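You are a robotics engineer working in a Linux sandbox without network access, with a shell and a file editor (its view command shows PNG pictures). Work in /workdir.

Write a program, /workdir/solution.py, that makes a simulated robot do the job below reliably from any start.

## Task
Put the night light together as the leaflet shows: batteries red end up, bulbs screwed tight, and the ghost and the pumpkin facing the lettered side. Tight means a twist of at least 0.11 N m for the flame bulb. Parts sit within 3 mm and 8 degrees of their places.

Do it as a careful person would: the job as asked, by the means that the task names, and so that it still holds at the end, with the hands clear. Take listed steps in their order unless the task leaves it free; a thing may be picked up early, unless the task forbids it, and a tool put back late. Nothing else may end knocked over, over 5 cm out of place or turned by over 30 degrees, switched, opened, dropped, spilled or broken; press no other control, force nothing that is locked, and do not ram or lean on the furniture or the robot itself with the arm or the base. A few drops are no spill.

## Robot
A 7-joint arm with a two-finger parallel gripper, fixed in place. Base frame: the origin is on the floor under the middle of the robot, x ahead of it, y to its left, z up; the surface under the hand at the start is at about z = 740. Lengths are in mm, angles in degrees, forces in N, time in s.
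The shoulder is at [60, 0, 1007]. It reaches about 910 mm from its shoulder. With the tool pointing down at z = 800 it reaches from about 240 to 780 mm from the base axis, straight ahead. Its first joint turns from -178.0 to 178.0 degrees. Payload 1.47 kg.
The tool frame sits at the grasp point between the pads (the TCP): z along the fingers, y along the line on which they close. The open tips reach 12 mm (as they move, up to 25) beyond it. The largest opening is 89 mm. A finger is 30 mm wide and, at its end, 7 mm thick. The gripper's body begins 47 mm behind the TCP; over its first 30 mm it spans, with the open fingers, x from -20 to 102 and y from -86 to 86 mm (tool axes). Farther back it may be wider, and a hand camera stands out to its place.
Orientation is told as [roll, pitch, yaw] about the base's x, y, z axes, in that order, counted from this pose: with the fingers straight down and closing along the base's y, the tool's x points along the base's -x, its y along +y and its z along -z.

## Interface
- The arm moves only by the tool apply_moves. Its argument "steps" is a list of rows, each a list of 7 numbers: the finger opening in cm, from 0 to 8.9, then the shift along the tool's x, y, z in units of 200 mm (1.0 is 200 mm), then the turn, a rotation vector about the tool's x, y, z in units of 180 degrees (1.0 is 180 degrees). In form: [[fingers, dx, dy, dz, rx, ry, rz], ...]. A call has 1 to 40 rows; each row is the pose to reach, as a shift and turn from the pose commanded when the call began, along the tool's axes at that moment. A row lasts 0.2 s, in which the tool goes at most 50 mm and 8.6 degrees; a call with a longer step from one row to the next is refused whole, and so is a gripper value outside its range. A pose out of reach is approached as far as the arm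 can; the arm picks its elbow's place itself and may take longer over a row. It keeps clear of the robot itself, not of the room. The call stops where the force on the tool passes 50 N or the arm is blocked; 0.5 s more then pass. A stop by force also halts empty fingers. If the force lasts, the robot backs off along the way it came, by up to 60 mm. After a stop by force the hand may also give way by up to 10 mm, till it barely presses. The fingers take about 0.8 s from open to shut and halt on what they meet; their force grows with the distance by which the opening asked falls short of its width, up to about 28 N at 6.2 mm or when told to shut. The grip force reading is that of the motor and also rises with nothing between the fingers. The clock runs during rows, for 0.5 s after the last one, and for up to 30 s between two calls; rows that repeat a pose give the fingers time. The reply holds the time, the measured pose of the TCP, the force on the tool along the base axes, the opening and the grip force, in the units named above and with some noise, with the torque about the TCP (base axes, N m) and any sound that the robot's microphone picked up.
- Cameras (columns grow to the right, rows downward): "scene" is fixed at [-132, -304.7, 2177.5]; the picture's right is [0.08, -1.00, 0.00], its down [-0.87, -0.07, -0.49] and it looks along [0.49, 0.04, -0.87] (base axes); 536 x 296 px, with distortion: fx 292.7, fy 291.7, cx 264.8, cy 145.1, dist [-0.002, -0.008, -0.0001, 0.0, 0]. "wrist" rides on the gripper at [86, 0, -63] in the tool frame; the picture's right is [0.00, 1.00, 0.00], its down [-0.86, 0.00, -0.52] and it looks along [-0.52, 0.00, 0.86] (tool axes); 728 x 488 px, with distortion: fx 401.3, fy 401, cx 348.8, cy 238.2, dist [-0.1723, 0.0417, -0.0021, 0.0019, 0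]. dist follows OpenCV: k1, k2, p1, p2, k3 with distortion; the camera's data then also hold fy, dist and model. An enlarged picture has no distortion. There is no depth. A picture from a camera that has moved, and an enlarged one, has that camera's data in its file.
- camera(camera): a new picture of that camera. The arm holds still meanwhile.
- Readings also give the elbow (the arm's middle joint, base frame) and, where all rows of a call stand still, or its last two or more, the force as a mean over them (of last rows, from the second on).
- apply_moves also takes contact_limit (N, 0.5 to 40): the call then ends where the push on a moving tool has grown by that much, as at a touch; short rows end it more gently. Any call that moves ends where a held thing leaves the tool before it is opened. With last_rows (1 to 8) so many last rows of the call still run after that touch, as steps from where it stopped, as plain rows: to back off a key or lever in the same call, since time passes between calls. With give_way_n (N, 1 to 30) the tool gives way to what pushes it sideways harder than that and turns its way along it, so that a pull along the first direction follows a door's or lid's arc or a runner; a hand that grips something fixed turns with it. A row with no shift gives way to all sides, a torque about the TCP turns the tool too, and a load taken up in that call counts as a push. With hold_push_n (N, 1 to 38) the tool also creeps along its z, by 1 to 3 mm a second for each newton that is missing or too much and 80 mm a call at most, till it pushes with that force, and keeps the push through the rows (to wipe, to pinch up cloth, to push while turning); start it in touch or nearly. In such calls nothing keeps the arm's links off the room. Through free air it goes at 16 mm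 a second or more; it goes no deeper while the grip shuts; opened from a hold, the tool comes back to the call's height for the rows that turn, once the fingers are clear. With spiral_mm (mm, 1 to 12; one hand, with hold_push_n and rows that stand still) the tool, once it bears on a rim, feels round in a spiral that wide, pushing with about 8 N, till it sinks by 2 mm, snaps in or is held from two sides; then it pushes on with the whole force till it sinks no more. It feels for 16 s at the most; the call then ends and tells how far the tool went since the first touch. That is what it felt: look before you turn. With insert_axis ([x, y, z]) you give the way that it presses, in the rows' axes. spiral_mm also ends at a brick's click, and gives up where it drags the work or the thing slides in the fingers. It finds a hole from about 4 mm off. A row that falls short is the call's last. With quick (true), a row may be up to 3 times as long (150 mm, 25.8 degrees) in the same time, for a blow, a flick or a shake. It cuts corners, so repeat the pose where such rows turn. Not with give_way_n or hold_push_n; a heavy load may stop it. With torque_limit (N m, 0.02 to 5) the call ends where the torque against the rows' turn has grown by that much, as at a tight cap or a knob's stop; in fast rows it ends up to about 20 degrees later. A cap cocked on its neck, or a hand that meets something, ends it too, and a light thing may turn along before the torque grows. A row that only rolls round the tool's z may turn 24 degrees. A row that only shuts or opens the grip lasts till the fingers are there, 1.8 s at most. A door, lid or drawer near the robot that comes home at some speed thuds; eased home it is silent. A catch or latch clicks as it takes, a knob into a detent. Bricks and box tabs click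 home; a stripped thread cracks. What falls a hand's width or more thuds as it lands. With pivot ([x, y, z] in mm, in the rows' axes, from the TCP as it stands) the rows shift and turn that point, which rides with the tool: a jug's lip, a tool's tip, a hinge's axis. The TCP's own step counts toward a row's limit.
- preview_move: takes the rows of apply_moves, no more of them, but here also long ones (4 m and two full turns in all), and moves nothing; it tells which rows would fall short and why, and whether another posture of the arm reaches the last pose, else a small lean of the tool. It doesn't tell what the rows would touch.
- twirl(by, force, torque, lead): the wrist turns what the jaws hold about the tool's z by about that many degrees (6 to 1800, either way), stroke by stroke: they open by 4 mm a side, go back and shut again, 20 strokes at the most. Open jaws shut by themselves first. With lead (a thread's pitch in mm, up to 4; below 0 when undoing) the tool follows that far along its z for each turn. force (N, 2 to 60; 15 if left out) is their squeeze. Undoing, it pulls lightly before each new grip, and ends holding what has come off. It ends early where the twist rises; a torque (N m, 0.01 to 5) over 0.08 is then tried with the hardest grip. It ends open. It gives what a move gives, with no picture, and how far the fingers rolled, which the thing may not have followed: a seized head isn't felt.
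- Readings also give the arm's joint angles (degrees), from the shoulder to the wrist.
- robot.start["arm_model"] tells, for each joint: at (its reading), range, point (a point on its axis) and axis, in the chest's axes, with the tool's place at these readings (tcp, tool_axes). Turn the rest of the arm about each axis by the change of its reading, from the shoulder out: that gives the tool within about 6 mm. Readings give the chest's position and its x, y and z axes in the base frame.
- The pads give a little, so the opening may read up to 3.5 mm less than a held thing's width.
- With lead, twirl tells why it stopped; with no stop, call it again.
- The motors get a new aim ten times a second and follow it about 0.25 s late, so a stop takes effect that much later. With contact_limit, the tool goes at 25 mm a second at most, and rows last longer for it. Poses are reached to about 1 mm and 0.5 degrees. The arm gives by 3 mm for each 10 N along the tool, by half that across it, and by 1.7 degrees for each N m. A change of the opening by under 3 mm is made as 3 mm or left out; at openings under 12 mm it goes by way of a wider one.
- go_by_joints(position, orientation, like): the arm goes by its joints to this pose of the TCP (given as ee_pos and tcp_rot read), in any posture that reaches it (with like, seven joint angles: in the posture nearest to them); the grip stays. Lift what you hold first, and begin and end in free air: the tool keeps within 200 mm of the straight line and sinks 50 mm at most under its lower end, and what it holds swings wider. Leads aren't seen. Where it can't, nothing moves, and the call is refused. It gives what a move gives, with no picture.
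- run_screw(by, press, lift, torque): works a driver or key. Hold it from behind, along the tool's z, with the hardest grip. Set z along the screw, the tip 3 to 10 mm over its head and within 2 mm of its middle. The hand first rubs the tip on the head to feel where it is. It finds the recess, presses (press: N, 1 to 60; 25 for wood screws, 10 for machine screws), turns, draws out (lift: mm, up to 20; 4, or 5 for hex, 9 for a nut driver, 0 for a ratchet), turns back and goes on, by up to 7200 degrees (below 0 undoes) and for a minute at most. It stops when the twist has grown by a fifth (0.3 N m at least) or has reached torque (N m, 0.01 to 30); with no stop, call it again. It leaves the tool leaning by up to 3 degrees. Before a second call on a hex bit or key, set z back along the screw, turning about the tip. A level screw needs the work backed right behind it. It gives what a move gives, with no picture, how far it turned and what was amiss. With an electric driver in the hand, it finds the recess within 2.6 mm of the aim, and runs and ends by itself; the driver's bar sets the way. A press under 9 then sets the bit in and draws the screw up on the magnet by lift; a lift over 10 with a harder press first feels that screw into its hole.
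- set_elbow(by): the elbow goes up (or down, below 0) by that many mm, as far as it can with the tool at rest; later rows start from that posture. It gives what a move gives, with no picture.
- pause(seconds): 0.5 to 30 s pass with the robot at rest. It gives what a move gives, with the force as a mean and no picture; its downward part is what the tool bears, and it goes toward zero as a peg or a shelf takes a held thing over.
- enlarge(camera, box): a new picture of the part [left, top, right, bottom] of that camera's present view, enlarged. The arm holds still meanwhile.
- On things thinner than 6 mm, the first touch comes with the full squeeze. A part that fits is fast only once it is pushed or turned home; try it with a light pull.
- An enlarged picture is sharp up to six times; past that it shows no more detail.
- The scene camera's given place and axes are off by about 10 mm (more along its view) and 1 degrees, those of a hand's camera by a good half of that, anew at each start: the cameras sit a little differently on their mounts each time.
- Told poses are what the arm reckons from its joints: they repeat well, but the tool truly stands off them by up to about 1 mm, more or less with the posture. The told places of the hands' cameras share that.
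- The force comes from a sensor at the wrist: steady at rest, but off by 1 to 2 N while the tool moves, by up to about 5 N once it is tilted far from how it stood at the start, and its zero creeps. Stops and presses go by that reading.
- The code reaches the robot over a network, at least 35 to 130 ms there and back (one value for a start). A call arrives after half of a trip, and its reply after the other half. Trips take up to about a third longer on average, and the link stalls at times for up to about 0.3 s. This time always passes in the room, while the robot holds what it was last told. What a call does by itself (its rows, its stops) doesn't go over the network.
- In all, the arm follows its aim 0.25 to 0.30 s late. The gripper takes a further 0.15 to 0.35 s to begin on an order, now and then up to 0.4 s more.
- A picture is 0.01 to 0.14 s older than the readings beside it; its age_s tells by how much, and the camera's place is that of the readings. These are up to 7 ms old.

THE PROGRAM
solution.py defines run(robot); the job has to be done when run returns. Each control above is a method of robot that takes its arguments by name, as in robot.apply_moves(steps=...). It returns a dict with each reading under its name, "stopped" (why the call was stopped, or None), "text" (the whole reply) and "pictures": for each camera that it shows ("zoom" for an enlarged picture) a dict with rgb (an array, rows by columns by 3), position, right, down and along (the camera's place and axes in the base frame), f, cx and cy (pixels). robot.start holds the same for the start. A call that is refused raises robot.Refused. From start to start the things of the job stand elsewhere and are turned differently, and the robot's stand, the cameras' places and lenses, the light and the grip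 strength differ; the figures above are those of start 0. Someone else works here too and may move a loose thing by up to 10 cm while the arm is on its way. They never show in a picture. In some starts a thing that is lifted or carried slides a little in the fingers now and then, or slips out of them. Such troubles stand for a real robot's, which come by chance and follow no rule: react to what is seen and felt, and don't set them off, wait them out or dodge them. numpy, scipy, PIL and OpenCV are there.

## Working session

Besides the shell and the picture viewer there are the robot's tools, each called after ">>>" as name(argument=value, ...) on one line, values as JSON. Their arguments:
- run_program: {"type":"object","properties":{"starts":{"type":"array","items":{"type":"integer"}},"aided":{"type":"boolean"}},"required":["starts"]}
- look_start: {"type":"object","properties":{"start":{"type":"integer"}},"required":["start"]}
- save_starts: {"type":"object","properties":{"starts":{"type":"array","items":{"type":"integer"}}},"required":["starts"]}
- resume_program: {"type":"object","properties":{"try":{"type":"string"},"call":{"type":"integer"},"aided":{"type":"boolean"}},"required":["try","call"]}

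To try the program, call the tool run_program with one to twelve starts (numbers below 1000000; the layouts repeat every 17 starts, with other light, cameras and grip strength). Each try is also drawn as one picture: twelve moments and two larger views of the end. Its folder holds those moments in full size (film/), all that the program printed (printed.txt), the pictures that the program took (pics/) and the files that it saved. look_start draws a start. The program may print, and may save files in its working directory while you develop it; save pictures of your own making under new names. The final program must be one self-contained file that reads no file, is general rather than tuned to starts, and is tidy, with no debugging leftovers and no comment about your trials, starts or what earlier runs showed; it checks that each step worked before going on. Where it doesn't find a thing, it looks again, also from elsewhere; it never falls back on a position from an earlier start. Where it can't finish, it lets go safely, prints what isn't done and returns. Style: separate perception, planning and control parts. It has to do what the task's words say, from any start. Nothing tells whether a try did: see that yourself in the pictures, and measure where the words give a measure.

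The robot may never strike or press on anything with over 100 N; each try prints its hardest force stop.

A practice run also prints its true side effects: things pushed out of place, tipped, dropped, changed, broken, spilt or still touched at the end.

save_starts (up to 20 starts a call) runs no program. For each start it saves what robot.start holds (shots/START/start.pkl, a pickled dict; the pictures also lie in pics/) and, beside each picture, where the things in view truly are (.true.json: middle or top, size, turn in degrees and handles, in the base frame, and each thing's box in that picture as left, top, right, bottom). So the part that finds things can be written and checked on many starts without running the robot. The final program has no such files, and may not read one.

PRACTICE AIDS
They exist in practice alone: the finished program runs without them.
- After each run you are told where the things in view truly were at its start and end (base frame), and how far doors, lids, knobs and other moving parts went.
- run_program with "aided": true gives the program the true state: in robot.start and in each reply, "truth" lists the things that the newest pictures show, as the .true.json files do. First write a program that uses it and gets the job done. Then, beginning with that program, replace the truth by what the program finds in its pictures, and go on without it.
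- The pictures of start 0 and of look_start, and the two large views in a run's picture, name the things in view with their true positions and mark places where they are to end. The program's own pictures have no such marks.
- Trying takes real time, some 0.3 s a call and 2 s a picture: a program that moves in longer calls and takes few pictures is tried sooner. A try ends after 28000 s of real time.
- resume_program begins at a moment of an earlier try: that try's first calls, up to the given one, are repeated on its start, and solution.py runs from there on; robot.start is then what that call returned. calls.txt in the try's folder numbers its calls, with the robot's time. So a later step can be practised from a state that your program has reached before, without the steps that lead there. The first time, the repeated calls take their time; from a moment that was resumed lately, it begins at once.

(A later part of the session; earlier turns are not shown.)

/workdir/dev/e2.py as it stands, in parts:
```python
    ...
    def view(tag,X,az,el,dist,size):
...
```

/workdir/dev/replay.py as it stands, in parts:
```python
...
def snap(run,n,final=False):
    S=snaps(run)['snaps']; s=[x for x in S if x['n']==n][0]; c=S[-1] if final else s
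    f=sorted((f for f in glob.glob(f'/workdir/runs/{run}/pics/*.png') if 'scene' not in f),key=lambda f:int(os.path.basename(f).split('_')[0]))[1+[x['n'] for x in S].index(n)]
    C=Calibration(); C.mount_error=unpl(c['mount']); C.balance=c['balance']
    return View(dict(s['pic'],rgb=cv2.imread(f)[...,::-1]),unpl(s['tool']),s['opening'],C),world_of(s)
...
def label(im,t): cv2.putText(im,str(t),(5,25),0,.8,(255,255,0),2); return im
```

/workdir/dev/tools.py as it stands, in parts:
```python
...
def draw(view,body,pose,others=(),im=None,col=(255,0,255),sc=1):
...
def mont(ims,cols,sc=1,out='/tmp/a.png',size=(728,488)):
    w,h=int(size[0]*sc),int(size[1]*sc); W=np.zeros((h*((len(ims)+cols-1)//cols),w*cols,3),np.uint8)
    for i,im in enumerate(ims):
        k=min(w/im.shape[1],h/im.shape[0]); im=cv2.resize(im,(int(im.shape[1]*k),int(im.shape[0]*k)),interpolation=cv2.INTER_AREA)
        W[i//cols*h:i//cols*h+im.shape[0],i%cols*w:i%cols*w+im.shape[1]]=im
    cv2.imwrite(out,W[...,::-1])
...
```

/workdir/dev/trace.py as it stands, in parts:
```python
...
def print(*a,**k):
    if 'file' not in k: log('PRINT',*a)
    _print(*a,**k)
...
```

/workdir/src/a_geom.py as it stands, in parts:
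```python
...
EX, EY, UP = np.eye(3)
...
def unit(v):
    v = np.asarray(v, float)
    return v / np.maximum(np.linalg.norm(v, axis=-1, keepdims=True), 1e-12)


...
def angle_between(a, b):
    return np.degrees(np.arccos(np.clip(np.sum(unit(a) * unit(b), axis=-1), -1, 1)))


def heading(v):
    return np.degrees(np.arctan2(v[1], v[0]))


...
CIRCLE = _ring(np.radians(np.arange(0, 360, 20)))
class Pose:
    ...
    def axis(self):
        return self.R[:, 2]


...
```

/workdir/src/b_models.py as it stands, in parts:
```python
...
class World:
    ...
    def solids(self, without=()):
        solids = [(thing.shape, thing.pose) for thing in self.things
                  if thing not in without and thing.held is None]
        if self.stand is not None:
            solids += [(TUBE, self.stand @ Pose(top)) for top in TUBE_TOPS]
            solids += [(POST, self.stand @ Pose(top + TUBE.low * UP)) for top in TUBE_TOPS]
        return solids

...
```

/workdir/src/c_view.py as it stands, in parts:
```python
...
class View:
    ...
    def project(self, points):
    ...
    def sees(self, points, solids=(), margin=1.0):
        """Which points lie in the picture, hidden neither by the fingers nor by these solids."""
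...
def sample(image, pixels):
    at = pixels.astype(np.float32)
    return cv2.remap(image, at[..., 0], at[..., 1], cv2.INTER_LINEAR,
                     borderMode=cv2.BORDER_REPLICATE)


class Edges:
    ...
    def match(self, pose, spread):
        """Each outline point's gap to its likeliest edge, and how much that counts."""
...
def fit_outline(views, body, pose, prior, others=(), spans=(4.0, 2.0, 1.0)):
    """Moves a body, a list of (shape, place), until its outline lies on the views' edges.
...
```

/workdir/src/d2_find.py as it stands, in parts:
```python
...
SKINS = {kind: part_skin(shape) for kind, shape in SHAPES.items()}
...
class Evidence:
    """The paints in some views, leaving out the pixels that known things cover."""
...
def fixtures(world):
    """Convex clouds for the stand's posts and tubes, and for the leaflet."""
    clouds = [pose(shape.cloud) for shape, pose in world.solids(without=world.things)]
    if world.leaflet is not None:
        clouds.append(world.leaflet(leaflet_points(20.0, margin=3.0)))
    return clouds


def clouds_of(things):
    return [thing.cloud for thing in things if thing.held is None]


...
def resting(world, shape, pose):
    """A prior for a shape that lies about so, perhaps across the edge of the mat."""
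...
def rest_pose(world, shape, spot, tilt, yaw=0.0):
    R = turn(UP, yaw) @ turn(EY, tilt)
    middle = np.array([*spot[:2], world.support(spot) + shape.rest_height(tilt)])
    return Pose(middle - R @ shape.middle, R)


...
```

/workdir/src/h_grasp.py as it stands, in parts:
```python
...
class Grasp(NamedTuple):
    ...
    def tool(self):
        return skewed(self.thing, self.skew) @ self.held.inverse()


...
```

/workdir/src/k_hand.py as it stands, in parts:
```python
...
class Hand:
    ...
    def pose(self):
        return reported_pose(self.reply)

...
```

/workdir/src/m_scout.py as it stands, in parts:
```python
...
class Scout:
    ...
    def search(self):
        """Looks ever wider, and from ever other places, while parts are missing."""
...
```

View /tmp/a.png

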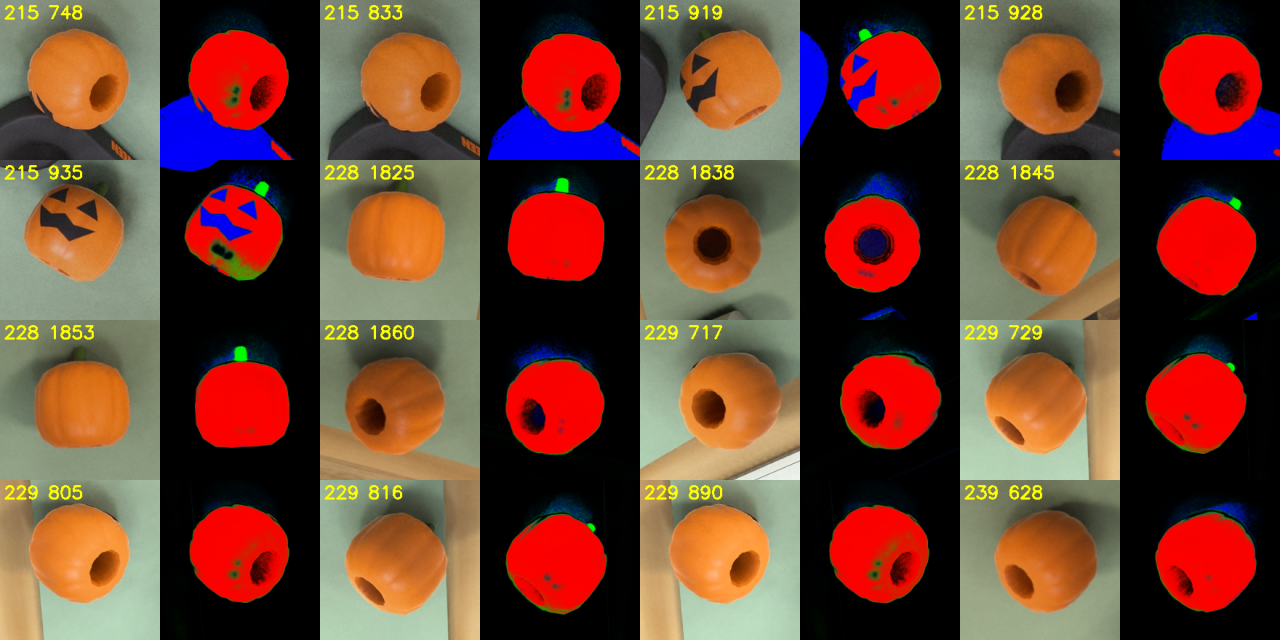

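```bash
cd /workdir; export OMP_NUM_THREADS=1 OPENBLAS_NUM_THREADS=1; cat > /tmp/p.py <<'E'
exec(open('/workdir/dev/replay.py').read())
import re,time
items=[]
for run in sorted(glob.glob('/workdir/runs/024_*')):
    L=open(run+'/dev.log').read().split('\n'); r=os.path.basename(run)
    ns=[(int(l.split()[0]),re.search(r'tilt (\d+)/(\d+)',l).groups()[1]) for l in L if 'relocate pumpkin' in l and not l.split('tilt ')[1].split()[0].endswith('/0')]
    items+=[(r,n,t) for n,t in ns[:24:2]]
ims=[]
for r,n,tt in items:
    v,W=snap(r,n); t=[t for t in W.things if t.kind=='pumpkin'][0]
    others=[o for o in W.things if o is not t]; ev=Evidence([v],fixtures(W)+clouds_of(others)); sk=SKINS['pumpkin']; res=[]; t0=time.time()
    sol=W.solids(without=[t])
    for tilt in (0,52,90,140):
        for yaw in range(0,360,30) if tilt else (0,):
            m=ev.search(sk,rest_pose(W,t.shape,t.middle,tilt,yaw),t.shape.middle,16,0,((4,1),(1.5,1)))
            p,s=fit_outline([v],t.body,m.pose,resting(W,t.shape,m.pose),sol)
            res.append((s+0.0*ev.match(sk,p).share,s,ev.match(sk,p).share,angle_between(p.axis,UP),heading(p.axis),p))
    res.sort(key=lambda x:-x[0]); b=res[0]; riv=[x for x in res if angle_between(x[5].axis,b[5].axis)>20][0]
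    print(r[-3:],n,'true',tt,'best %.2f %.2f tilt %.0f hd %.0f'%b[1:5],b[5](t.shape.middle).round(),'| rival %.2f %.2f tilt %.0f hd %.0f'%riv[1:5],'%.1fs'%(time.time()-t0))
E
python3 /tmp/p.py
```

```text
215 748 true 140 best 0.62 0.85 tilt 140 hd 18 [474. 204. 770.] | rival 0.62 0.79 tilt 54 hd 178 2.0s
215 833 true 140 best 0.67 0.77 tilt 47 hd -161 [466. 202. 779.] | rival 0.66 0.89 tilt 140 hd 18 2.0s
215 919 true 140 best 0.62 0.76 tilt 92 hd -3 [476. 203. 773.] | rival 0.61 0.73 tilt 137 hd 16 1.9s
215 928 true 140 best 0.74 0.88 tilt 140 hd 18 [473. 204. 771.] | rival 0.70 0.72 tilt 48 hd -172 1.7s
215 935 true 140 best 0.62 0.58 tilt 139 hd 18 [474. 204. 770.] | rival 0.52 0.41 tilt 83 hd 9 1.8s
215 942 true 140 best 0.82 0.71 tilt 49 hd -170 [466. 202. 779.] | rival 0.67 0.71 tilt 138 hd 17 1.8s
215 1017 true 94 best 0.72 0.85 tilt 93 hd 58 [227. 409. 773.] | rival 0.61 0.82 tilt 86 hd -120 1.8s
215 1024 true 94 best 0.64 0.81 tilt 96 hd 59 [226. 410. 771.] | rival 0.56 0.79 tilt 85 hd -121 1.8s
215 1049 true 94 best 0.65 0.79 tilt 94 hd 0 [167. 464. 772.] | rival 0.50 0.71 tilt 54 hd 175 1.8s
228 1825 true 140 best 0.75 0.92 tilt 137 hd -98 [ 348. -338.  772.] | rival 0.60 0.81 tilt 99 hd -97 2.3s
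228 1838 true 140 best 0.61 0.66 tilt 48 hd 65 [ 351. -329.  778.] | rival 0.60 0.65 tilt 50 hd 107 2.3s
228 1845 true 140 best 0.72 0.90 tilt 139 hd -99 [ 349. -337.  770.] | rival 0.68 0.89 tilt 48 hd 87 2.1s
228 1853 true 140 best 0.77 0.94 tilt 138 hd -98 [ 347. -337.  771.] | rival 0.52 0.88 tilt 42 hd 71 2.0s
228 1860 true 140 best 0.64 0.74 tilt 47 hd 81 [ 350. -328.  778.] | rival 0.63 0.89 tilt 140 hd -98 1.9s
228 1866 true 140 best 0.73 0.89 tilt 138 hd -98 [ 349. -337.  769.] | rival 0.70 0.83 tilt 48 hd 90 1.8s
228 1872 true 140 best 0.78 0.85 tilt 50 hd 89 [ 350. -328.  779.] | rival 0.66 0.84 tilt 56 hd -34 1.9s
228 1880 true 140 best 0.65 0.82 tilt 53 hd 92 [ 349. -328.  778.] | rival 0.64 0.88 tilt 138 hd -96 2.0s
228 1886 true 140 best 0.64 0.88 tilt 140 hd -97 [ 348. -336.  769.] | rival 0.63 0.76 tilt 47 hd 68 2.0s
228 1892 true 140 best 0.64 0.87 tilt 138 hd -96 [ 348. -337.  769.] | rival 0.62 0.82 tilt 55 hd 93 2.1s
228 1899 true 140 best 0.72 0.88 tilt 138 hd -100 [ 348. -336.  769.] | rival 0.68 0.79 tilt 49 hd 81 1.9s
228 1979 true 140 best 0.64 0.74 tilt 44 hd 87 [ 349. -328.  778.] | rival 0.62 0.74 tilt 55 hd 59 2.0s
229 717 true 140 best 0.73 0.80 tilt 141 hd 13 [ 569. -156.  772.] | rival 0.63 0.66 tilt 43 hd -153 1.9s
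229 729 true 140 best 0.77 0.77 tilt 46 hd -157 [ 563. -159.  779.] | rival 0.68 0.85 tilt 137 hd 18 2.0s
229 805 true 140 best 0.76 0.79 tilt 45 hd -158 [ 563. -160.  779.] | rival 0.72 0.79 tilt 51 hd 176 2.0s
229 816 true 140 best 0.69 0.83 tilt 137 hd 18 [ 571. -157.  769.] | rival 0.61 0.81 tilt 48 hd -155 1.9s
229 890 true 140 best 0.73 0.76 tilt 46 hd -157 [ 563. -160.  779.] | rival 0.70 0.76 tilt 52 hd 175 2.0s
229 901 true 140 best 0.68 0.82 tilt 137 hd 18 [ 571. -157.  769.] | rival 0.59 0.82 tilt 80 hd 57 1.9s
229 975 true 140 best 0.73 0.77 tilt 46 hd -158 [ 563. -160.  779.] | rival 0.68 0.83 tilt 146 hd 36 2.1s
229 989 true 140 best 0.73 0.79 tilt 47 hd -155 [ 563. -159.  779.] | rival 0.68 0.84 tilt 137 hd 18 2.0s
229 1065 true 140 best 0.73 0.78 tilt 46 hd -157 [ 564. -160.  779.] | rival 0.69 0.78 tilt 51 hd 176 2.0s
239 628 true 140 best 0.68 0.82 tilt 139 hd 85 [539. 182. 769.] | rival 0.65 0.76 tilt 45 hd -93 2.2s
239 635 true 140 best 0.59 0.81 tilt 139 hd 84 [539. 181. 769.] | rival 0.57 0.77 tilt 44 hd -96 2.1s
239 649 true 140 best 0.74 0.92 tilt 140 hd 81 [539. 181. 770.] | rival 0.63 0.75 tilt 50 hd -68 2.2s
239 657 true 140 best 0.74 0.78 tilt 47 hd -92 [538. 174. 778.] | rival 0.63 0.81 tilt 139 hd 84 2.0s
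239 733 true 140 best 0.75 0.71 tilt 48 hd -73 [539. 174. 778.] | rival 0.67 0.91 tilt 141 hd 81 1.9s
239 740 true 140 best 0.73 0.80 tilt 48 hd -96 [539. 174. 778.] | rival 0.70 0.82 tilt 139 hd 82 1.9s
239 750 true 140 best 0.61 0.67 tilt 49 hd -108 [538. 173. 778.] | rival 0.60 0.67 tilt 139 hd 80 1.9s
239 772 true 94 best 0.66 0.80 tilt 86 hd 90 [590. 119. 772.] | rival 0.55 0.77 tilt 84 hd -91 1.7s
239 807 true 87 best 0.79 0.76 tilt 88 hd -90 [591. 101. 772.] | rival 0.75 0.78 tilt 55 hd -92 1.7s
239 841 true 87 best 0.78 0.77 tilt 88 hd -90 [591. 100. 773.] | rival 0.74 0.81 tilt 55 hd -92 1.6s
239 877 true 87 best 0.75 0.77 tilt 88 hd -90 [592.  95. 773.] | rival 0.71 0.79 tilt 55 hd -92 1.7s
239 883 true 87 best 0.77 0.79 tilt 92 hd -87 [592.  95. 772.] | rival 0.68 0.81 tilt 52 hd -89 1.7s
268 505 true 140 best 0.71 0.77 tilt 139 hd -1 [674.  57. 769.] | rival 0.66 0.75 tilt 44 hd -155 2.2s
268 517 true 140 best 0.58 0.80 tilt 139 hd -1 [674.  56. 769.] | rival 0.56 0.71 tilt 60 hd -77 2.1s
268 526 true 140 best 0.72 0.93 tilt 140 hd 1 [675.  57. 770.] | rival 0.65 0.83 tilt 94 hd 3 1.9s
```

```bash
cd /workdir; export OMP_NUM_THREADS=1 OPENBLAS_NUM_THREADS=1; cat > /tmp/p.py <<'E'
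exec(open('/workdir/dev/replay.py').read())
import re,time
def hollow(view,pose):
    facing=-pose.axis@unit(view.eye-pose.p)
    if facing<0.15 or not view.sees(pose.p[None])[0]: return 0.
    inner,outer=(np.median(sample(np.float32(view.rgb[...,0]),view.project(pose(r*CIRCLE))[None])) for r in (7,14))
    return 1-inner/outer-0.1
items=[]
for run in sorted(glob.glob('/workdir/runs/024_*')):
    L=open(run+'/dev.log').read().split('\n'); r=os.path.basename(run)
    ns=[(int(l.split()[0]),re.search(r'tilt (\d+)/(\d+)',l).groups()[1]) for l in L if 'relocate pumpkin' in l]
    items+=[(r,n,t) for n,t in ns[:24:2]]
ims=[]
for r,n,tt in items:
    v,W=snap(r,n); t=[t for t in W.things if t.kind=='pumpkin'][0]
    others=[o for o in W.things if o is not t]; ev=Evidence([v],fixtures(W)+clouds_of(others)); sk=SKINS['pumpkin']; res=[]; t0=time.time()
    sol=W.solids(without=[t])
    for tilt in (0,90,140):
        for yaw in range(0,360,30) if tilt else (0,):
            m=ev.search(sk,rest_pose(W,t.shape,t.middle,tilt,yaw),t.shape.middle,16,0,((4,1),(1.5,1)))
            p,s=fit_outline([v],t.body,m.pose,resting(W,t.shape,m.pose),sol)
            res.append((s+ev.match(sk,p).share+hollow(v,p),s,ev.match(sk,p).share,hollow(v,p),angle_between(p.axis,UP),heading(p.axis),p))
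    res.sort(key=lambda x:-x[0]); b=res[0]; riv=[x for x in res if angle_between(x[6].axis,b[6].axis)>20][0]
    print(r[-3:],n,'true',tt,'best %.2f %.2f %.2f tilt %.0f hd %.0f'%b[1:6],'| lead %.2f tilt %.0f hd %.0f'%(b[0]-riv[0],*riv[4:6]),'BAD' if abs(b[4]-int(tt))>10 else '')
E
python3 /tmp/p.py
```

```text
215 722 true 0 best 0.84 0.82 0.00 tilt 0 hd 174 | lead 0.34 tilt 83 hd -91 
215 728 true 0 best 0.82 0.83 0.00 tilt 0 hd 63 | lead 0.28 tilt 79 hd 63 
215 757 true 140 best 0.61 0.86 0.25 tilt 140 hd 18 | lead 0.41 tilt 88 hd -107 
215 845 true 140 best 0.61 0.85 0.24 tilt 140 hd 18 | lead 0.42 tilt 94 hd -29 
215 923 true 140 best 0.49 0.77 0.40 tilt 142 hd 16 | lead 0.32 tilt 145 hd 56 
215 931 true 140 best 0.67 0.90 0.30 tilt 141 hd 18 | lead 0.59 tilt 89 hd -35 
215 938 true 140 best 0.68 0.78 0.11 tilt 139 hd 17 | lead 0.25 tilt 87 hd -5 
215 1007 true 94 best 0.61 0.66 0.00 tilt 92 hd 60 | lead 0.10 tilt 85 hd -123 
215 1021 true 94 best 0.36 0.62 0.58 tilt 79 hd -33 | lead 0.15 tilt 94 hd 59 BAD
215 1042 true 94 best 0.66 0.81 0.00 tilt 95 hd -0 | lead 0.10 tilt 86 hd 179 
215 1076 true 0 best 0.44 0.97 0.00 tilt 93 hd 163 | lead 0.06 tilt 90 hd -125 BAD
222 567 true 0 best 0.84 0.56 0.00 tilt 0 hd 94 | lead 0.51 tilt 76 hd -109 
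222 592 true 0 best 0.78 0.27 0.00 tilt 0 hd 169 | lead 0.34 tilt 84 hd -86 
228 1799 true 0 best 0.67 0.72 0.00 tilt 0 hd 108 | lead 0.24 tilt 88 hd -122 
228 1825 true 140 best 0.75 0.92 0.00 tilt 137 hd -98 | lead 0.25 tilt 99 hd -97 
228 1838 true 140 best 0.54 0.91 0.61 tilt 141 hd -95 | lead 0.88 tilt 83 hd 11 
228 1845 true 140 best 0.72 0.92 0.10 tilt 139 hd -98 | lead 0.28 tilt 92 hd -71 
228 1853 true 140 best 0.77 0.94 0.00 tilt 138 hd -98 | lead 0.48 tilt 98 hd -95 
228 1860 true 140 best 0.63 0.89 0.43 tilt 140 hd -98 | lead 0.72 tilt 91 hd -9 
228 1866 true 140 best 0.73 0.90 0.32 tilt 138 hd -98 | lead 0.61 tilt 140 hd 131 
228 1872 true 140 best 0.64 0.91 0.27 tilt 138 hd -97 | lead 0.42 tilt 87 hd -37 
228 1880 true 140 best 0.64 0.88 0.33 tilt 138 hd -96 | lead 0.41 tilt 83 hd -30 
228 1886 true 140 best 0.64 0.88 0.41 tilt 140 hd -97 | lead 0.71 tilt 88 hd 29 
228 1892 true 140 best 0.64 0.87 0.35 tilt 138 hd -96 | lead 0.50 tilt 144 hd -128 
228 1899 true 140 best 0.71 0.89 0.24 tilt 138 hd -100 | lead 0.48 tilt 152 hd -64 
229 691 true 0 best 0.74 0.65 0.00 tilt 0 hd 62 | lead 0.35 tilt 74 hd -79 
229 717 true 140 best 0.73 0.80 0.46 tilt 141 hd 13 | lead 0.71 tilt 90 hd 110 
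229 729 true 140 best 0.68 0.85 0.30 tilt 137 hd 18 | lead 0.47 tilt 94 hd 143 
229 805 true 140 best 0.66 0.90 0.27 tilt 140 hd 13 | lead 0.52 tilt 85 hd -112 
229 816 true 140 best 0.68 0.85 0.29 tilt 137 hd 18 | lead 0.52 tilt 134 hd 160 
229 890 true 140 best 0.67 0.87 0.24 tilt 140 hd 13 | lead 0.51 tilt 145 hd -145 
229 901 true 140 best 0.68 0.84 0.28 tilt 137 hd 18 | lead 0.38 tilt 80 hd 57 
229 975 true 140 best 0.65 0.88 0.27 tilt 140 hd 13 | lead 0.52 tilt 144 hd -145 
229 989 true 140 best 0.67 0.86 0.30 tilt 137 hd 18 | lead 0.37 tilt 81 hd 54 
229 1065 true 140 best 0.65 0.89 0.25 tilt 140 hd 13 | lead 0.48 tilt 93 hd -35 
239 596 true 0 best 0.89 0.86 0.00 tilt 0 hd 166 | lead 0.42 tilt 87 hd -154 
239 603 true 0 best 0.81 0.77 0.00 tilt 0 hd -84 | lead 0.34 tilt 85 hd -31 
239 628 true 140 best 0.68 0.82 0.30 tilt 139 hd 85 | lead 0.42 tilt 85 hd -159 
239 635 true 140 best 0.59 0.81 0.00 tilt 139 hd 84 | lead 0.16 tilt 91 hd 91 
239 649 true 140 best 0.74 0.92 0.44 tilt 140 hd 81 | lead 0.86 tilt 0 hd 77 
239 657 true 140 best 0.63 0.81 0.21 tilt 139 hd 84 | lead 0.31 tilt 87 hd -177 
239 733 true 140 best 0.64 0.92 0.50 tilt 142 hd 81 | lead 0.87 tilt 83 hd -86 
239 740 true 140 best 0.37 0.84 0.58 tilt 93 hd -175 | lead 0.02 tilt 139 hd 82 BAD
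239 750 true 140 best 0.60 0.67 0.28 tilt 139 hd 80 | lead 0.25 tilt 84 hd 178 
239 772 true 94 best 0.66 0.80 0.00 tilt 86 hd 90 | lead 0.18 tilt 84 hd -91 
239 807 true 87 best 0.61 0.88 0.17 tilt 85 hd 90 | lead 0.12 tilt 88 hd -90 
239 841 true 87 best 0.64 0.88 0.16 tilt 85 hd 90 | lead 0.13 tilt 88 hd -90 
268 480 true 0 best 0.81 0.80 0.00 tilt 0 hd -48 | lead 0.37 tilt 78 hd 175 
268 505 true 140 best 0.51 0.82 0.69 tilt 77 hd 93 | lead 0.28 tilt 139 hd -1 BAD
268 517 true 140 best 0.28 0.82 0.62 tilt 74 hd 88 | lead 0.06 tilt 139 hd -1 BAD
268 526 true 140 best 0.72 0.93 0.00 tilt 140 hd 1 | lead 0.17 tilt 94 hd 3 
t31 731 true 0 best 0.85 0.64 0.00 tilt 0 hd 79 | lead 0.24 tilt 82 hd -63 
t31 752 true 0 best 0.83 0.73 0.00 tilt 0 hd 14 | lead 0.27 tilt 82 hd -87 
```

```bash
cd /workdir; grep -A95 "DROP ghost" runs/024_start228/dev.log | cut -c1-170 | grep -v "  stop\|untwist" | head -75
```

```text
 513  1239s DROP ghost 136
 516  1243s PRINT ghost, left tube: the ghost slipped out of the fingers
 516  1243s STEP ghost 0 real 1523 cpu 87
 518  1247s  candle 0.92 [-0.3  1.3  1.1]
 518  1247s  on_tube ghost False 0.22 [ 0.   0.  12.2] err [ 46.2 573.5 131. ] tilt 0/92 yaw 108
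 523  1260s  find_stand 2 0.89 (array([ 516.2, -200.8,  746. ]), np.float64(-70.5))
 523  1260s  parts 2 [('ghost', [483.0, 79.0], 93)] missing []
 526  1270s  relocate ghost True 0.96 [ 2.2 -0.3  3.8] err [ 0.4 -2.4  4.6] tilt 93/92 yaw 89
 526  1270s  face ghost False -92 err [ 0.4 -2.4  4.6] tilt 93/92 yaw -3
 533  1290s  relocate ghost True 0.87 [-1.7  0.3 -2.4] err [-2.  -1.7  3.3] tilt 91/92 yaw -1
 533  1290s  face ghost False 0 err [-2.  -1.7  3.3] tilt 91/92 yaw -1
 537  1302s  relocate ghost True 0.96 [ 1.8 -0.4  2.5] err [ 0.4 -2.5  4.6] tilt 93/92 yaw -1
 537  1302s  face ghost False 0 err [ 0.4 -2.5  4.6] tilt 93/92 yaw -1
 541  1314s  relocate ghost True 0.85 [-2.4  0.  -2.6] err [-3.2 -1.8  3.9] tilt 89/92 yaw 0
 541  1314s  face ghost False 0 err [-3.2 -1.8  3.9] tilt 89/92 yaw 0
 541  1314s GRASP ghost 0 ('ghost', 'PARK', 'cost 5.9 skew 0 lean 31 pitch -80', array([ 524.8, -692.8,  764.9]))
 546  1330s  relocate ghost True 0.98 [2.5 2.5 1.1] err [0.5 0.  3.5] tilt 92/92 yaw -2
 550  1339s  grip 45.1 27.9 [ 0.3 -0.6  0.4] [ -65.8   74.5   21.    44.4  -27.1   32.1 -103.2]
 554  1350s  in_hand True 0.94 [ 0.4 -0.   1.1] 1.1
 565  1379s  relocate ghost True 0.92 [-1.6 -2.2  0. ] err [-1.  -0.3  1.9] tilt 93/92 yaw -2
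 565  1379s  face ghost False 3 err [-1.  -0.3  1.9] tilt 93/92 yaw 1
 569  1389s  relocate ghost True 1.0 [ 0.9 -2.9 -0.2] err [-0.4 -2.8  1.6] tilt 93/92 yaw 2
 569  1389s  face ghost False -2 err [-0.4 -2.8  1.6] tilt 93/92 yaw -0
 572  1400s  relocate ghost True 0.93 [-2.5  1.7  1.6] err [-2.7 -1.6  2.7] tilt 94/92 yaw -1
 572  1400s  face ghost False -0 err [-2.7 -1.6  2.7] tilt 94/92 yaw -1
 575  1406s  relocate ghost True 0.91 [ 1.6  1.3 -0.9] err [-1.  -0.3  2.3] tilt 93/92 yaw -1
 575  1406s  face ghost False -0 err [-1.  -0.3  2.3] tilt 93/92 yaw -2
 575  1406s GRASP ghost 0 ('ghost', 'fit', 'cost 4.1 skew 0 lean 53 pitch 40', array([ 356. , -472.3,  769.3]))
 578  1417s  relocate ghost True 0.96 [ 0.3 -1.5  0.8] err [-0.9 -1.5  3.7] tilt 92/92 yaw -1
 582  1426s  grip 46.1 27.4 [ 0.6 -0.2  0.1] [-40.6  46.1   0.   90.6 -50.2  74.5 138. ]
 583  1428s SHIFT stand belief [ 59. -41.   0.]
 590  1444s  in_hand True 0.5 [ 0.9 -0.8  0.7] 1.6
 590  1444s  face ghost False -121 err [ 1.5 -0.5 -0.4] tilt 2/1 yaw -114
 590  1444s  stand False 0.12 [0. 0. 0.]
 592  1447s  find_stand 1 0.08 None
 594  1449s  find_stand 1 0.66 (array([ 558.5, -196.8,  746.4]), np.float64(-101.0))
 598  1457s  in_hand True 0.3 [ 1.   0.8 -0.9] 1.1
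 598  1457s  face ghost True -146 err [0.7 0.8 0.1] tilt 1/1 yaw 100
 598  1457s  stand True 0.58 [0.4 0.5 0.4]
 598  1457s PRINT ghost, left tube: the ghost can't go on its tube in this grasp
 598  1457s STEP ghost 0 real 1676 cpu 97
 602  1471s  in_hand True 0.8 [ 0.1 -0.1  1.5] 0.9
 608  1481s GRASP ghost 0 ('ghost', 'fit', 'cost 8.2 skew 0 lean 55 pitch 40', array([ 338.7, -449.8,  769.9]))
 611  1490s  relocate ghost True 0.97 [-1.1 -0.4 -0.8] err [ 0.7 -0.3  3.2] tilt 92/92 yaw -168
 615  1498s  grip 44.4 21.8 [0.2 0.3 1.1] [ -70.1   45.4   -8.    91.4   51.4   81.8 -127.6]
 620  1508s  in_hand True 0.14 [-0.8  0.3  1.5] 0.9
 620  1508s  face ghost False 0 err [-0.8 -1.5 -1.1] tilt 1/1 yaw 98
 620  1508s  stand True 0.88 [-2.6  0.7 -0.4]
 622  1509s  in_hand True 0.1 [0.  0.3 0.3] 0.6
 622  1509s  face ghost False 0 err [-0.9 -1.4 -1.6] tilt 1/2 yaw 97
 622  1509s  candle 0.89 [ 0.   0.4 -0.8]
 629  1522s  lower False [-0.  -0.6 62.9] [-0.2  1.1 -0.3] [-28.2   9.3  -0.8 117.4  48.7  59.5  68. ]
 629  1522s PRINT ghost, left tube: the ghost can't go on its tube in this grasp
 629  1522s STEP ghost 0 real 1740 cpu 100
 633  1535s  in_hand False 0.39 [0. 0. 0.] 0.0
 639  1546s GRASP ghost 0 ('ghost', 'fit', 'cost 5.6 skew 0 lean 54 pitch 40', array([ 338.1, -449.9,  770.4]))
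 642  1553s  relocate ghost True 0.96 [ 7.1 -2.7 -1.2] err [ 1.  -0.2  3.1] tilt 92/92 yaw -175
 649  1569s  relocate ghost True 1.0 [ 0.1 -2.6 -0.4] err [ 0.9 -2.5  2.2] tilt 93/92 yaw -174
 649  1569s  face ghost False 175 err [ 0.9 -2.5  2.2] tilt 93/92 yaw 2
 653  1579s  relocate ghost True 0.92 [-0.5  3.1 -0.9] err [0.7 0.2 1.5] tilt 93/92 yaw 2
 653  1579s  face ghost False -2 err [0.7 0.2 1.5] tilt 93/92 yaw 1
 656  1585s  relocate ghost True 0.95 [ 0.  -0.2 -0.2] err [ 0.7 -0.   1.4] tilt 93/92 yaw 0
 656  1585s  face ghost False 0 err [ 0.7 -0.   1.4] tilt 93/92 yaw 1
 659  1591s  relocate ghost True 0.91 [-0.1  0.7  0.7] err [0.7 0.4 1.9] tilt 93/92 yaw 1
 659  1591s  face ghost False 0 err [0.7 0.4 1.9] tilt 93/92 yaw 1
 659  1591s GRASP ghost 0 ('ghost', 'PARK', 'cost 2.5 skew 0 lean 3 pitch 90', array([ 344.7, -451.6,  768.9]))
 662  1603s  relocate ghost True 0.87 [ 1.1 -1.   0.4] err [ 1.5 -0.2  2.2] tilt 93/92 yaw 0
 666  1612s  grip 46.1 27.0 [-0.1 -0.3  0.8] [ -37.7   28.   -21.4  112.6   20.    42.4 -100.7]
 670  1622s  in_hand True 0.88 [1.4 0.7 1.5] 0.3
 679  1641s  relocate ghost True 0.91 [-2.7  1.6 -1.6] err [-0.1 -0.2  1.5] tilt 93/92 yaw 1
 679  1641s  face ghost False -2 err [-0.1 -0.2  1.5] tilt 93/92 yaw -1
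 683  1651s  relocate ghost True 1.0 [ 0.4 -2.9  0.6] err [ 0.  -2.7  2. ] tilt 93/92 yaw -3
 683  1651s  face ghost False 2 err [ 0.  -2.7  2. ] tilt 93/92 yaw -1
 687  1660s  relocate ghost True 0.91 [0.9 3.6 0.7] err [1.2 0.4 2.5] tilt 93/92 yaw 0
 687  1660s  face ghost False 0 err [1.2 0.4 2.5] tilt 93/92 yaw 1
```

```bash
cd /workdir; grep -A400 "DROP ghost" runs/024_start228/dev.log | cut -c1-150 | grep  "GRASP\|PRINT\|lower\|on_tube\|in_hand" | sed -n 18,70p; python3 - <<'E'
exec(open('/workdir/dev/replay.py').read())
ims=[]
for n in (590,598,620,622):
    v,W=snap('024_start228',n); t=W.load; ims.append(label(draw(v,t.body,v.tool@t.held),n))
mont(ims,2,0.75)
E
```

```text
 670  1622s  in_hand True 0.88 [1.4 0.7 1.5] 0.3
 690  1667s GRASP ghost 0 ('ghost', 'PARK', 'cost 2.5 skew 0 lean 3 pitch -90', array([ 336.2, -447.8,  769.3]))
 706  1707s  in_hand True 0.93 [0.8 0.8 0.9] 1.2
 728  1757s GRASP ghost 0 ('ghost', 'PARK', 'cost 2.5 skew 0 lean 3 pitch -90', array([ 340.1, -447.4,  768.8]))
 741  1794s  in_hand True 0.94 [0.4 0.7 1. ] 0.6
 763  1846s GRASP ghost 0 ('ghost', 'PARK', 'cost 2.5 skew 0 lean 3 pitch -90', array([ 340.3, -447.6,  769.3]))
 774  1874s PRINT ghost, left tube: the ghost slipped out of the fingers
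 776  1879s  on_tube ghost False 0.21 [ 0.   0.  12.2] err [213.1 319.8 125. ] tilt 0/92 yaw -43
 800  1932s GRASP ghost 0 ('ghost', 'PARK', 'cost 2.5 skew 0 lean 3 pitch -90', array([ 361.5, -436.7,  769.5]))
 813  1967s  in_hand True 0.97 [ 0.2 -0.2  1.3] 0.3
 835  2018s GRASP ghost 0 ('ghost', 'PARK', 'cost 2.5 skew 0 lean 3 pitch -90', array([ 339.2, -448.4,  768.7]))
 848  2053s  in_hand True 0.94 [0.5 0.3 1.1] 0.5
 870  2106s GRASP ghost 0 ('ghost', 'PARK', 'cost 2.5 skew 0 lean 3 pitch -90', array([ 339.5, -448.5,  769. ]))
 883  2141s  in_hand True 0.96 [1.3 0.  1.3] 0.6
 905  2190s GRASP ghost 0 ('ghost', 'PARK', 'cost 2.5 skew 0 lean 3 pitch 90', array([ 340.9, -447.5,  769.1]))
 916  2219s  in_hand True 0.93 [1.2 1.2 0.7] 1.0
 936  2264s GRASP ghost 0 ('ghost', 'PARK', 'cost 2.5 skew 0 lean 3 pitch 90', array([ 336.4, -449.5,  769. ]))
 947  2293s  in_hand True 0.89 [ 1.4  0.7 -0.4] 0.6
 953  2303s PRINT ghost, left tube: no good grasp was found
 967  2337s GRASP ghost 0 ('ghost', 'PARK', 'cost 2.5 skew 0 lean 3 pitch -90', array([ 336. , -450.4,  768.6]))
 980  2371s  in_hand True 0.97 [0.2 0.6 0.6] 0.7
1002  2422s GRASP ghost 0 ('ghost', 'PARK', 'cost 2.5 skew 0 lean 3 pitch 90', array([ 340.4, -448. ,  769.3]))
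1013  2452s  in_hand True 0.87 [1.1 0.9 0.1] 0.7
1033  2496s GRASP ghost 0 ('ghost', 'PARK', 'cost 2.5 skew 0 lean 3 pitch -90', array([ 335.8, -449.8,  768.8]))
1046  2531s  in_hand True 0.95 [1.4 1.  1.1] 1.4
1068  2580s GRASP ghost 0 ('ghost', 'PARK', 'cost 2.5 skew 0 lean 3 pitch -90', array([ 340.4, -448.2,  768.9]))
1081  2616s  in_hand True 0.95 [0.6 0.6 1.1] 0.9
1103  2667s GRASP ghost 0 ('ghost', 'PARK', 'cost 2.5 skew 0 lean 3 pitch 90', array([ 339.6, -448.5,  769. ]))
1114  2698s  in_hand True 0.92 [ 1.2  1.  -0.4] 0.5
1120  2708s PRINT ghost, left tube: no good grasp was found
1134  2742s GRASP ghost 0 ('ghost', 'PARK', 'cost 2.5 skew 0 lean 3 pitch -90', array([ 335.6, -448.8,  769. ]))
1147  2777s  in_hand True 0.98 [0.1 0.5 0.7] 0.5
1169  2827s GRASP ghost 0 ('ghost', 'PARK', 'cost 2.5 skew 0 lean 3 pitch -90', array([ 340.3, -448.3,  769. ]))
1182  2862s  in_hand True 0.97 [0.9 1.6 0.8] 1.7
1204  2913s GRASP ghost 0 ('ghost', 'PARK', 'cost 2.5 skew 0 lean 3 pitch -90', array([ 340.8, -448. ,  769. ]))
1217  2948s  in_hand True 0.88 [0.1 0.5 2.4] 0.5
1239  2997s GRASP ghost 0 ('ghost', 'PARK', 'cost 2.5 skew 0 lean 3 pitch 90', array([ 339.9, -447.1,  768.7]))
1250  3028s  in_hand True 0.9 [ 1.2  0.3 -0.2] 0.3
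1270  3072s GRASP ghost 0 ('ghost', 'PARK', 'cost 2.5 skew 0 lean 3 pitch -90', array([ 335.7, -449.4,  769. ]))
1283  3107s  in_hand True 0.98 [0.3 0.8 0.9] 0.6
1289  3117s PRINT ghost, left tube: no good grasp was found
1305  3156s GRASP ghost 0 ('ghost', 'PARK', 'cost 2.5 skew 0 lean 3 pitch -90', array([ 341. , -447.6,  769. ]))
1318  3192s  in_hand True 0.97 [0.2 1.  0.9] 1.0
1340  3241s GRASP ghost 0 ('ghost', 'PARK', 'cost 2.5 skew 0 lean 3 pitch -90', array([ 339.7, -447.5,  768.7]))
1353  3276s  in_hand True 0.94 [0.2 0.  0.5] 0.8
1375  3325s GRASP ghost 0 ('ghost', 'PARK', 'cost 2.5 skew 0 lean 3 pitch 90', array([ 340.5, -447. ,  769. ]))
1386  3356s  in_hand True 0.89 [0.9 0.1 0.1] 0.7
1406  3402s GRASP ghost 0 ('ghost', 'PARK', 'cost 2.5 skew 0 lean 3 pitch -90', array([ 336.5, -450.4,  768.9]))
1419  3438s  in_hand True 0.97 [0.4 0.7 0.6] 0.7
1441  3488s GRASP ghost 0 ('ghost', 'PARK', 'cost 2.5 skew 0 lean 3 pitch 90', array([ 336.7, -441.7,  768.9]))
1452  3517s  in_hand True 0.91 [1.3 0.1 0.3] 0.6
1458  3527s PRINT ghost, left tube: no good grasp was found
```

View /tmp/a.png

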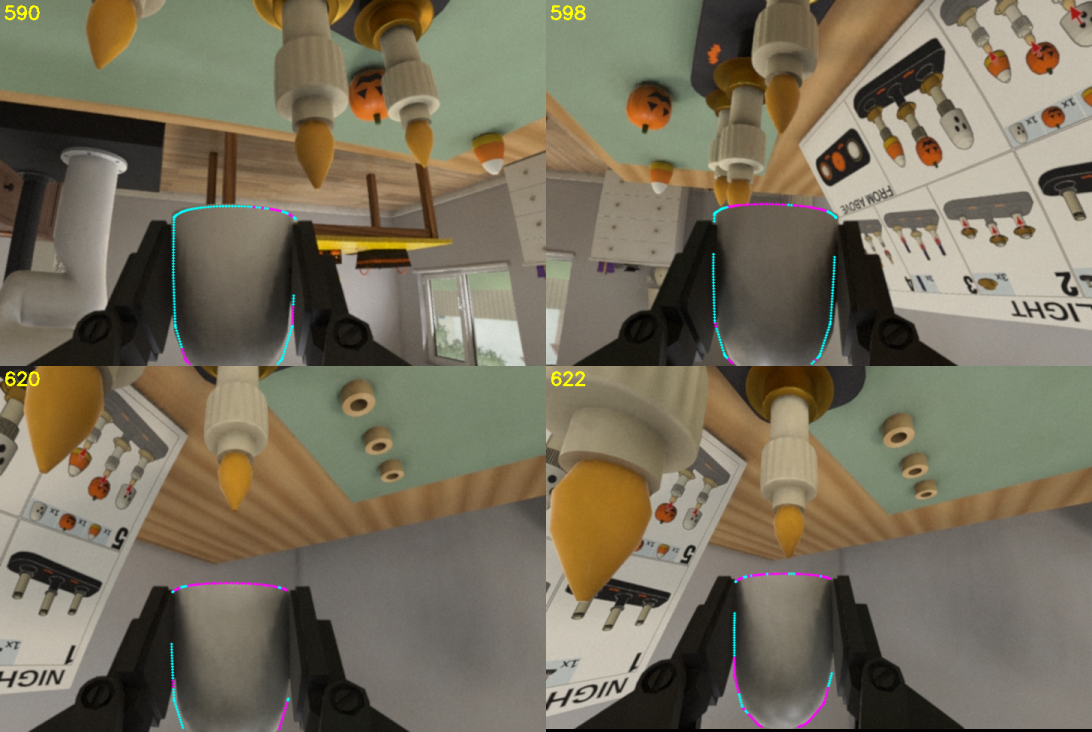

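```bash
cd /workdir; export OMP_NUM_THREADS=1 OPENBLAS_NUM_THREADS=1; ls runs | tr '\n' ' '; cat dev/t_face.py; awk '$1>=622 && $1<=629' runs/024_start228/dev.log | cut -c1-200
```

```text
002_start1 003_start2 004_start9 005_start9 006_start10 007_start10 008_start10 009_start10 010_start10 011_start0 011_start3 012_start1 012_start11 012_start12 012_start14 012_start15 012_start16 012_start4 012_start5 012_start7 013_start11 014_start10 015_start1 015_start11 015_start14 015_start4 017_start11 017_start13 017_start14 017_start2 017_start4 017_start8 018_start13 018_start17 018_start20 018_start22 018_start23 018_start24 018_start26 018_start29 018_start32 018_start33 018_start8 019_start17 019_start18 019_start19 019_start21 019_start25 019_start27 019_start28 019_start30 019_start31 019_start33 019_start34 019_start35 024_start211 024_start215 024_start218 024_start222 024_start228 024_start229 024_start239 024_start246 024_start268 024_start31 exec(open('/workdir/dev/replay.py').read())
import re
for r in sys.argv[1:]:
    L=open(f'/workdir/runs/{r}/dev.log').read().split('\n'); ns=[s['n'] for s in snaps(r)['snaps']]; n0=snaps(r)['states'][0]['n']
    for l in L:
        m=re.match(r'\s*(\d+).* face (\w+) (\w+) (\S+) err.*yaw (\S+)',l)
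        if not m or int(m[1])<=n0 or int(m[1]) not in ns or int(m[1])>620: continue
        n=int(m[1]); v,W=snap(r,n); t=[x for x in W.things if x.kind==m[2]][0]
        if t.held is not None: t.pose=v.tool@t.held; find_in_hand(v,W,t)
        elif t.tube is not None: top,q=find_candle([v],W,t.tube); find_on_tube(v,W,t,top)
        else: relocate(v,W,t)
        s=face_scores([v],W,t); k=s.argmax(); rival=s[np.abs(wrap(FACE_ANGLES-k))>15].max()
        true=float(m[4])-float(m[5])
        print(r[4:],n,m[2],'held' if t.held else 'tube' if t.tube is not None else 'loose','el %.0f'%(90-angle_between(v.eye-t.middle,UP)),'best %.2f rival %.2f'%(s[k],rival),'err %.0f'%wrap(k-true))
 622  1509s  in_hand True 0.1 [0.  0.3 0.3] 0.6
 622  1509s  face ghost False 0 err [-0.9 -1.4 -1.6] tilt 1/2 yaw 97
 622  1509s  candle 0.89 [ 0.   0.4 -0.8]
 625  1511s   stop apply_moves stopped in row 23: the force on the tool changed by as much as was asked; the commanded po [-0.8, 0.6, 0.4] 
 627  1517s   stop apply_moves stopped in row 5: the force on the tool changed by as much as was asked; the commanded pos [-1.3, -1.2, -0.1] 
 629  1522s  lower False [-0.  -0.6 62.9] [-0.2  1.1 -0.3] [-28.2   9.3  -0.8 117.4  48.7  59.5  68. ]
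 629  1522s PRINT ghost, left tube: the ghost can't go on its tube in this grasp
 629  1522s STEP ghost 0 real 1740 cpu 100
```

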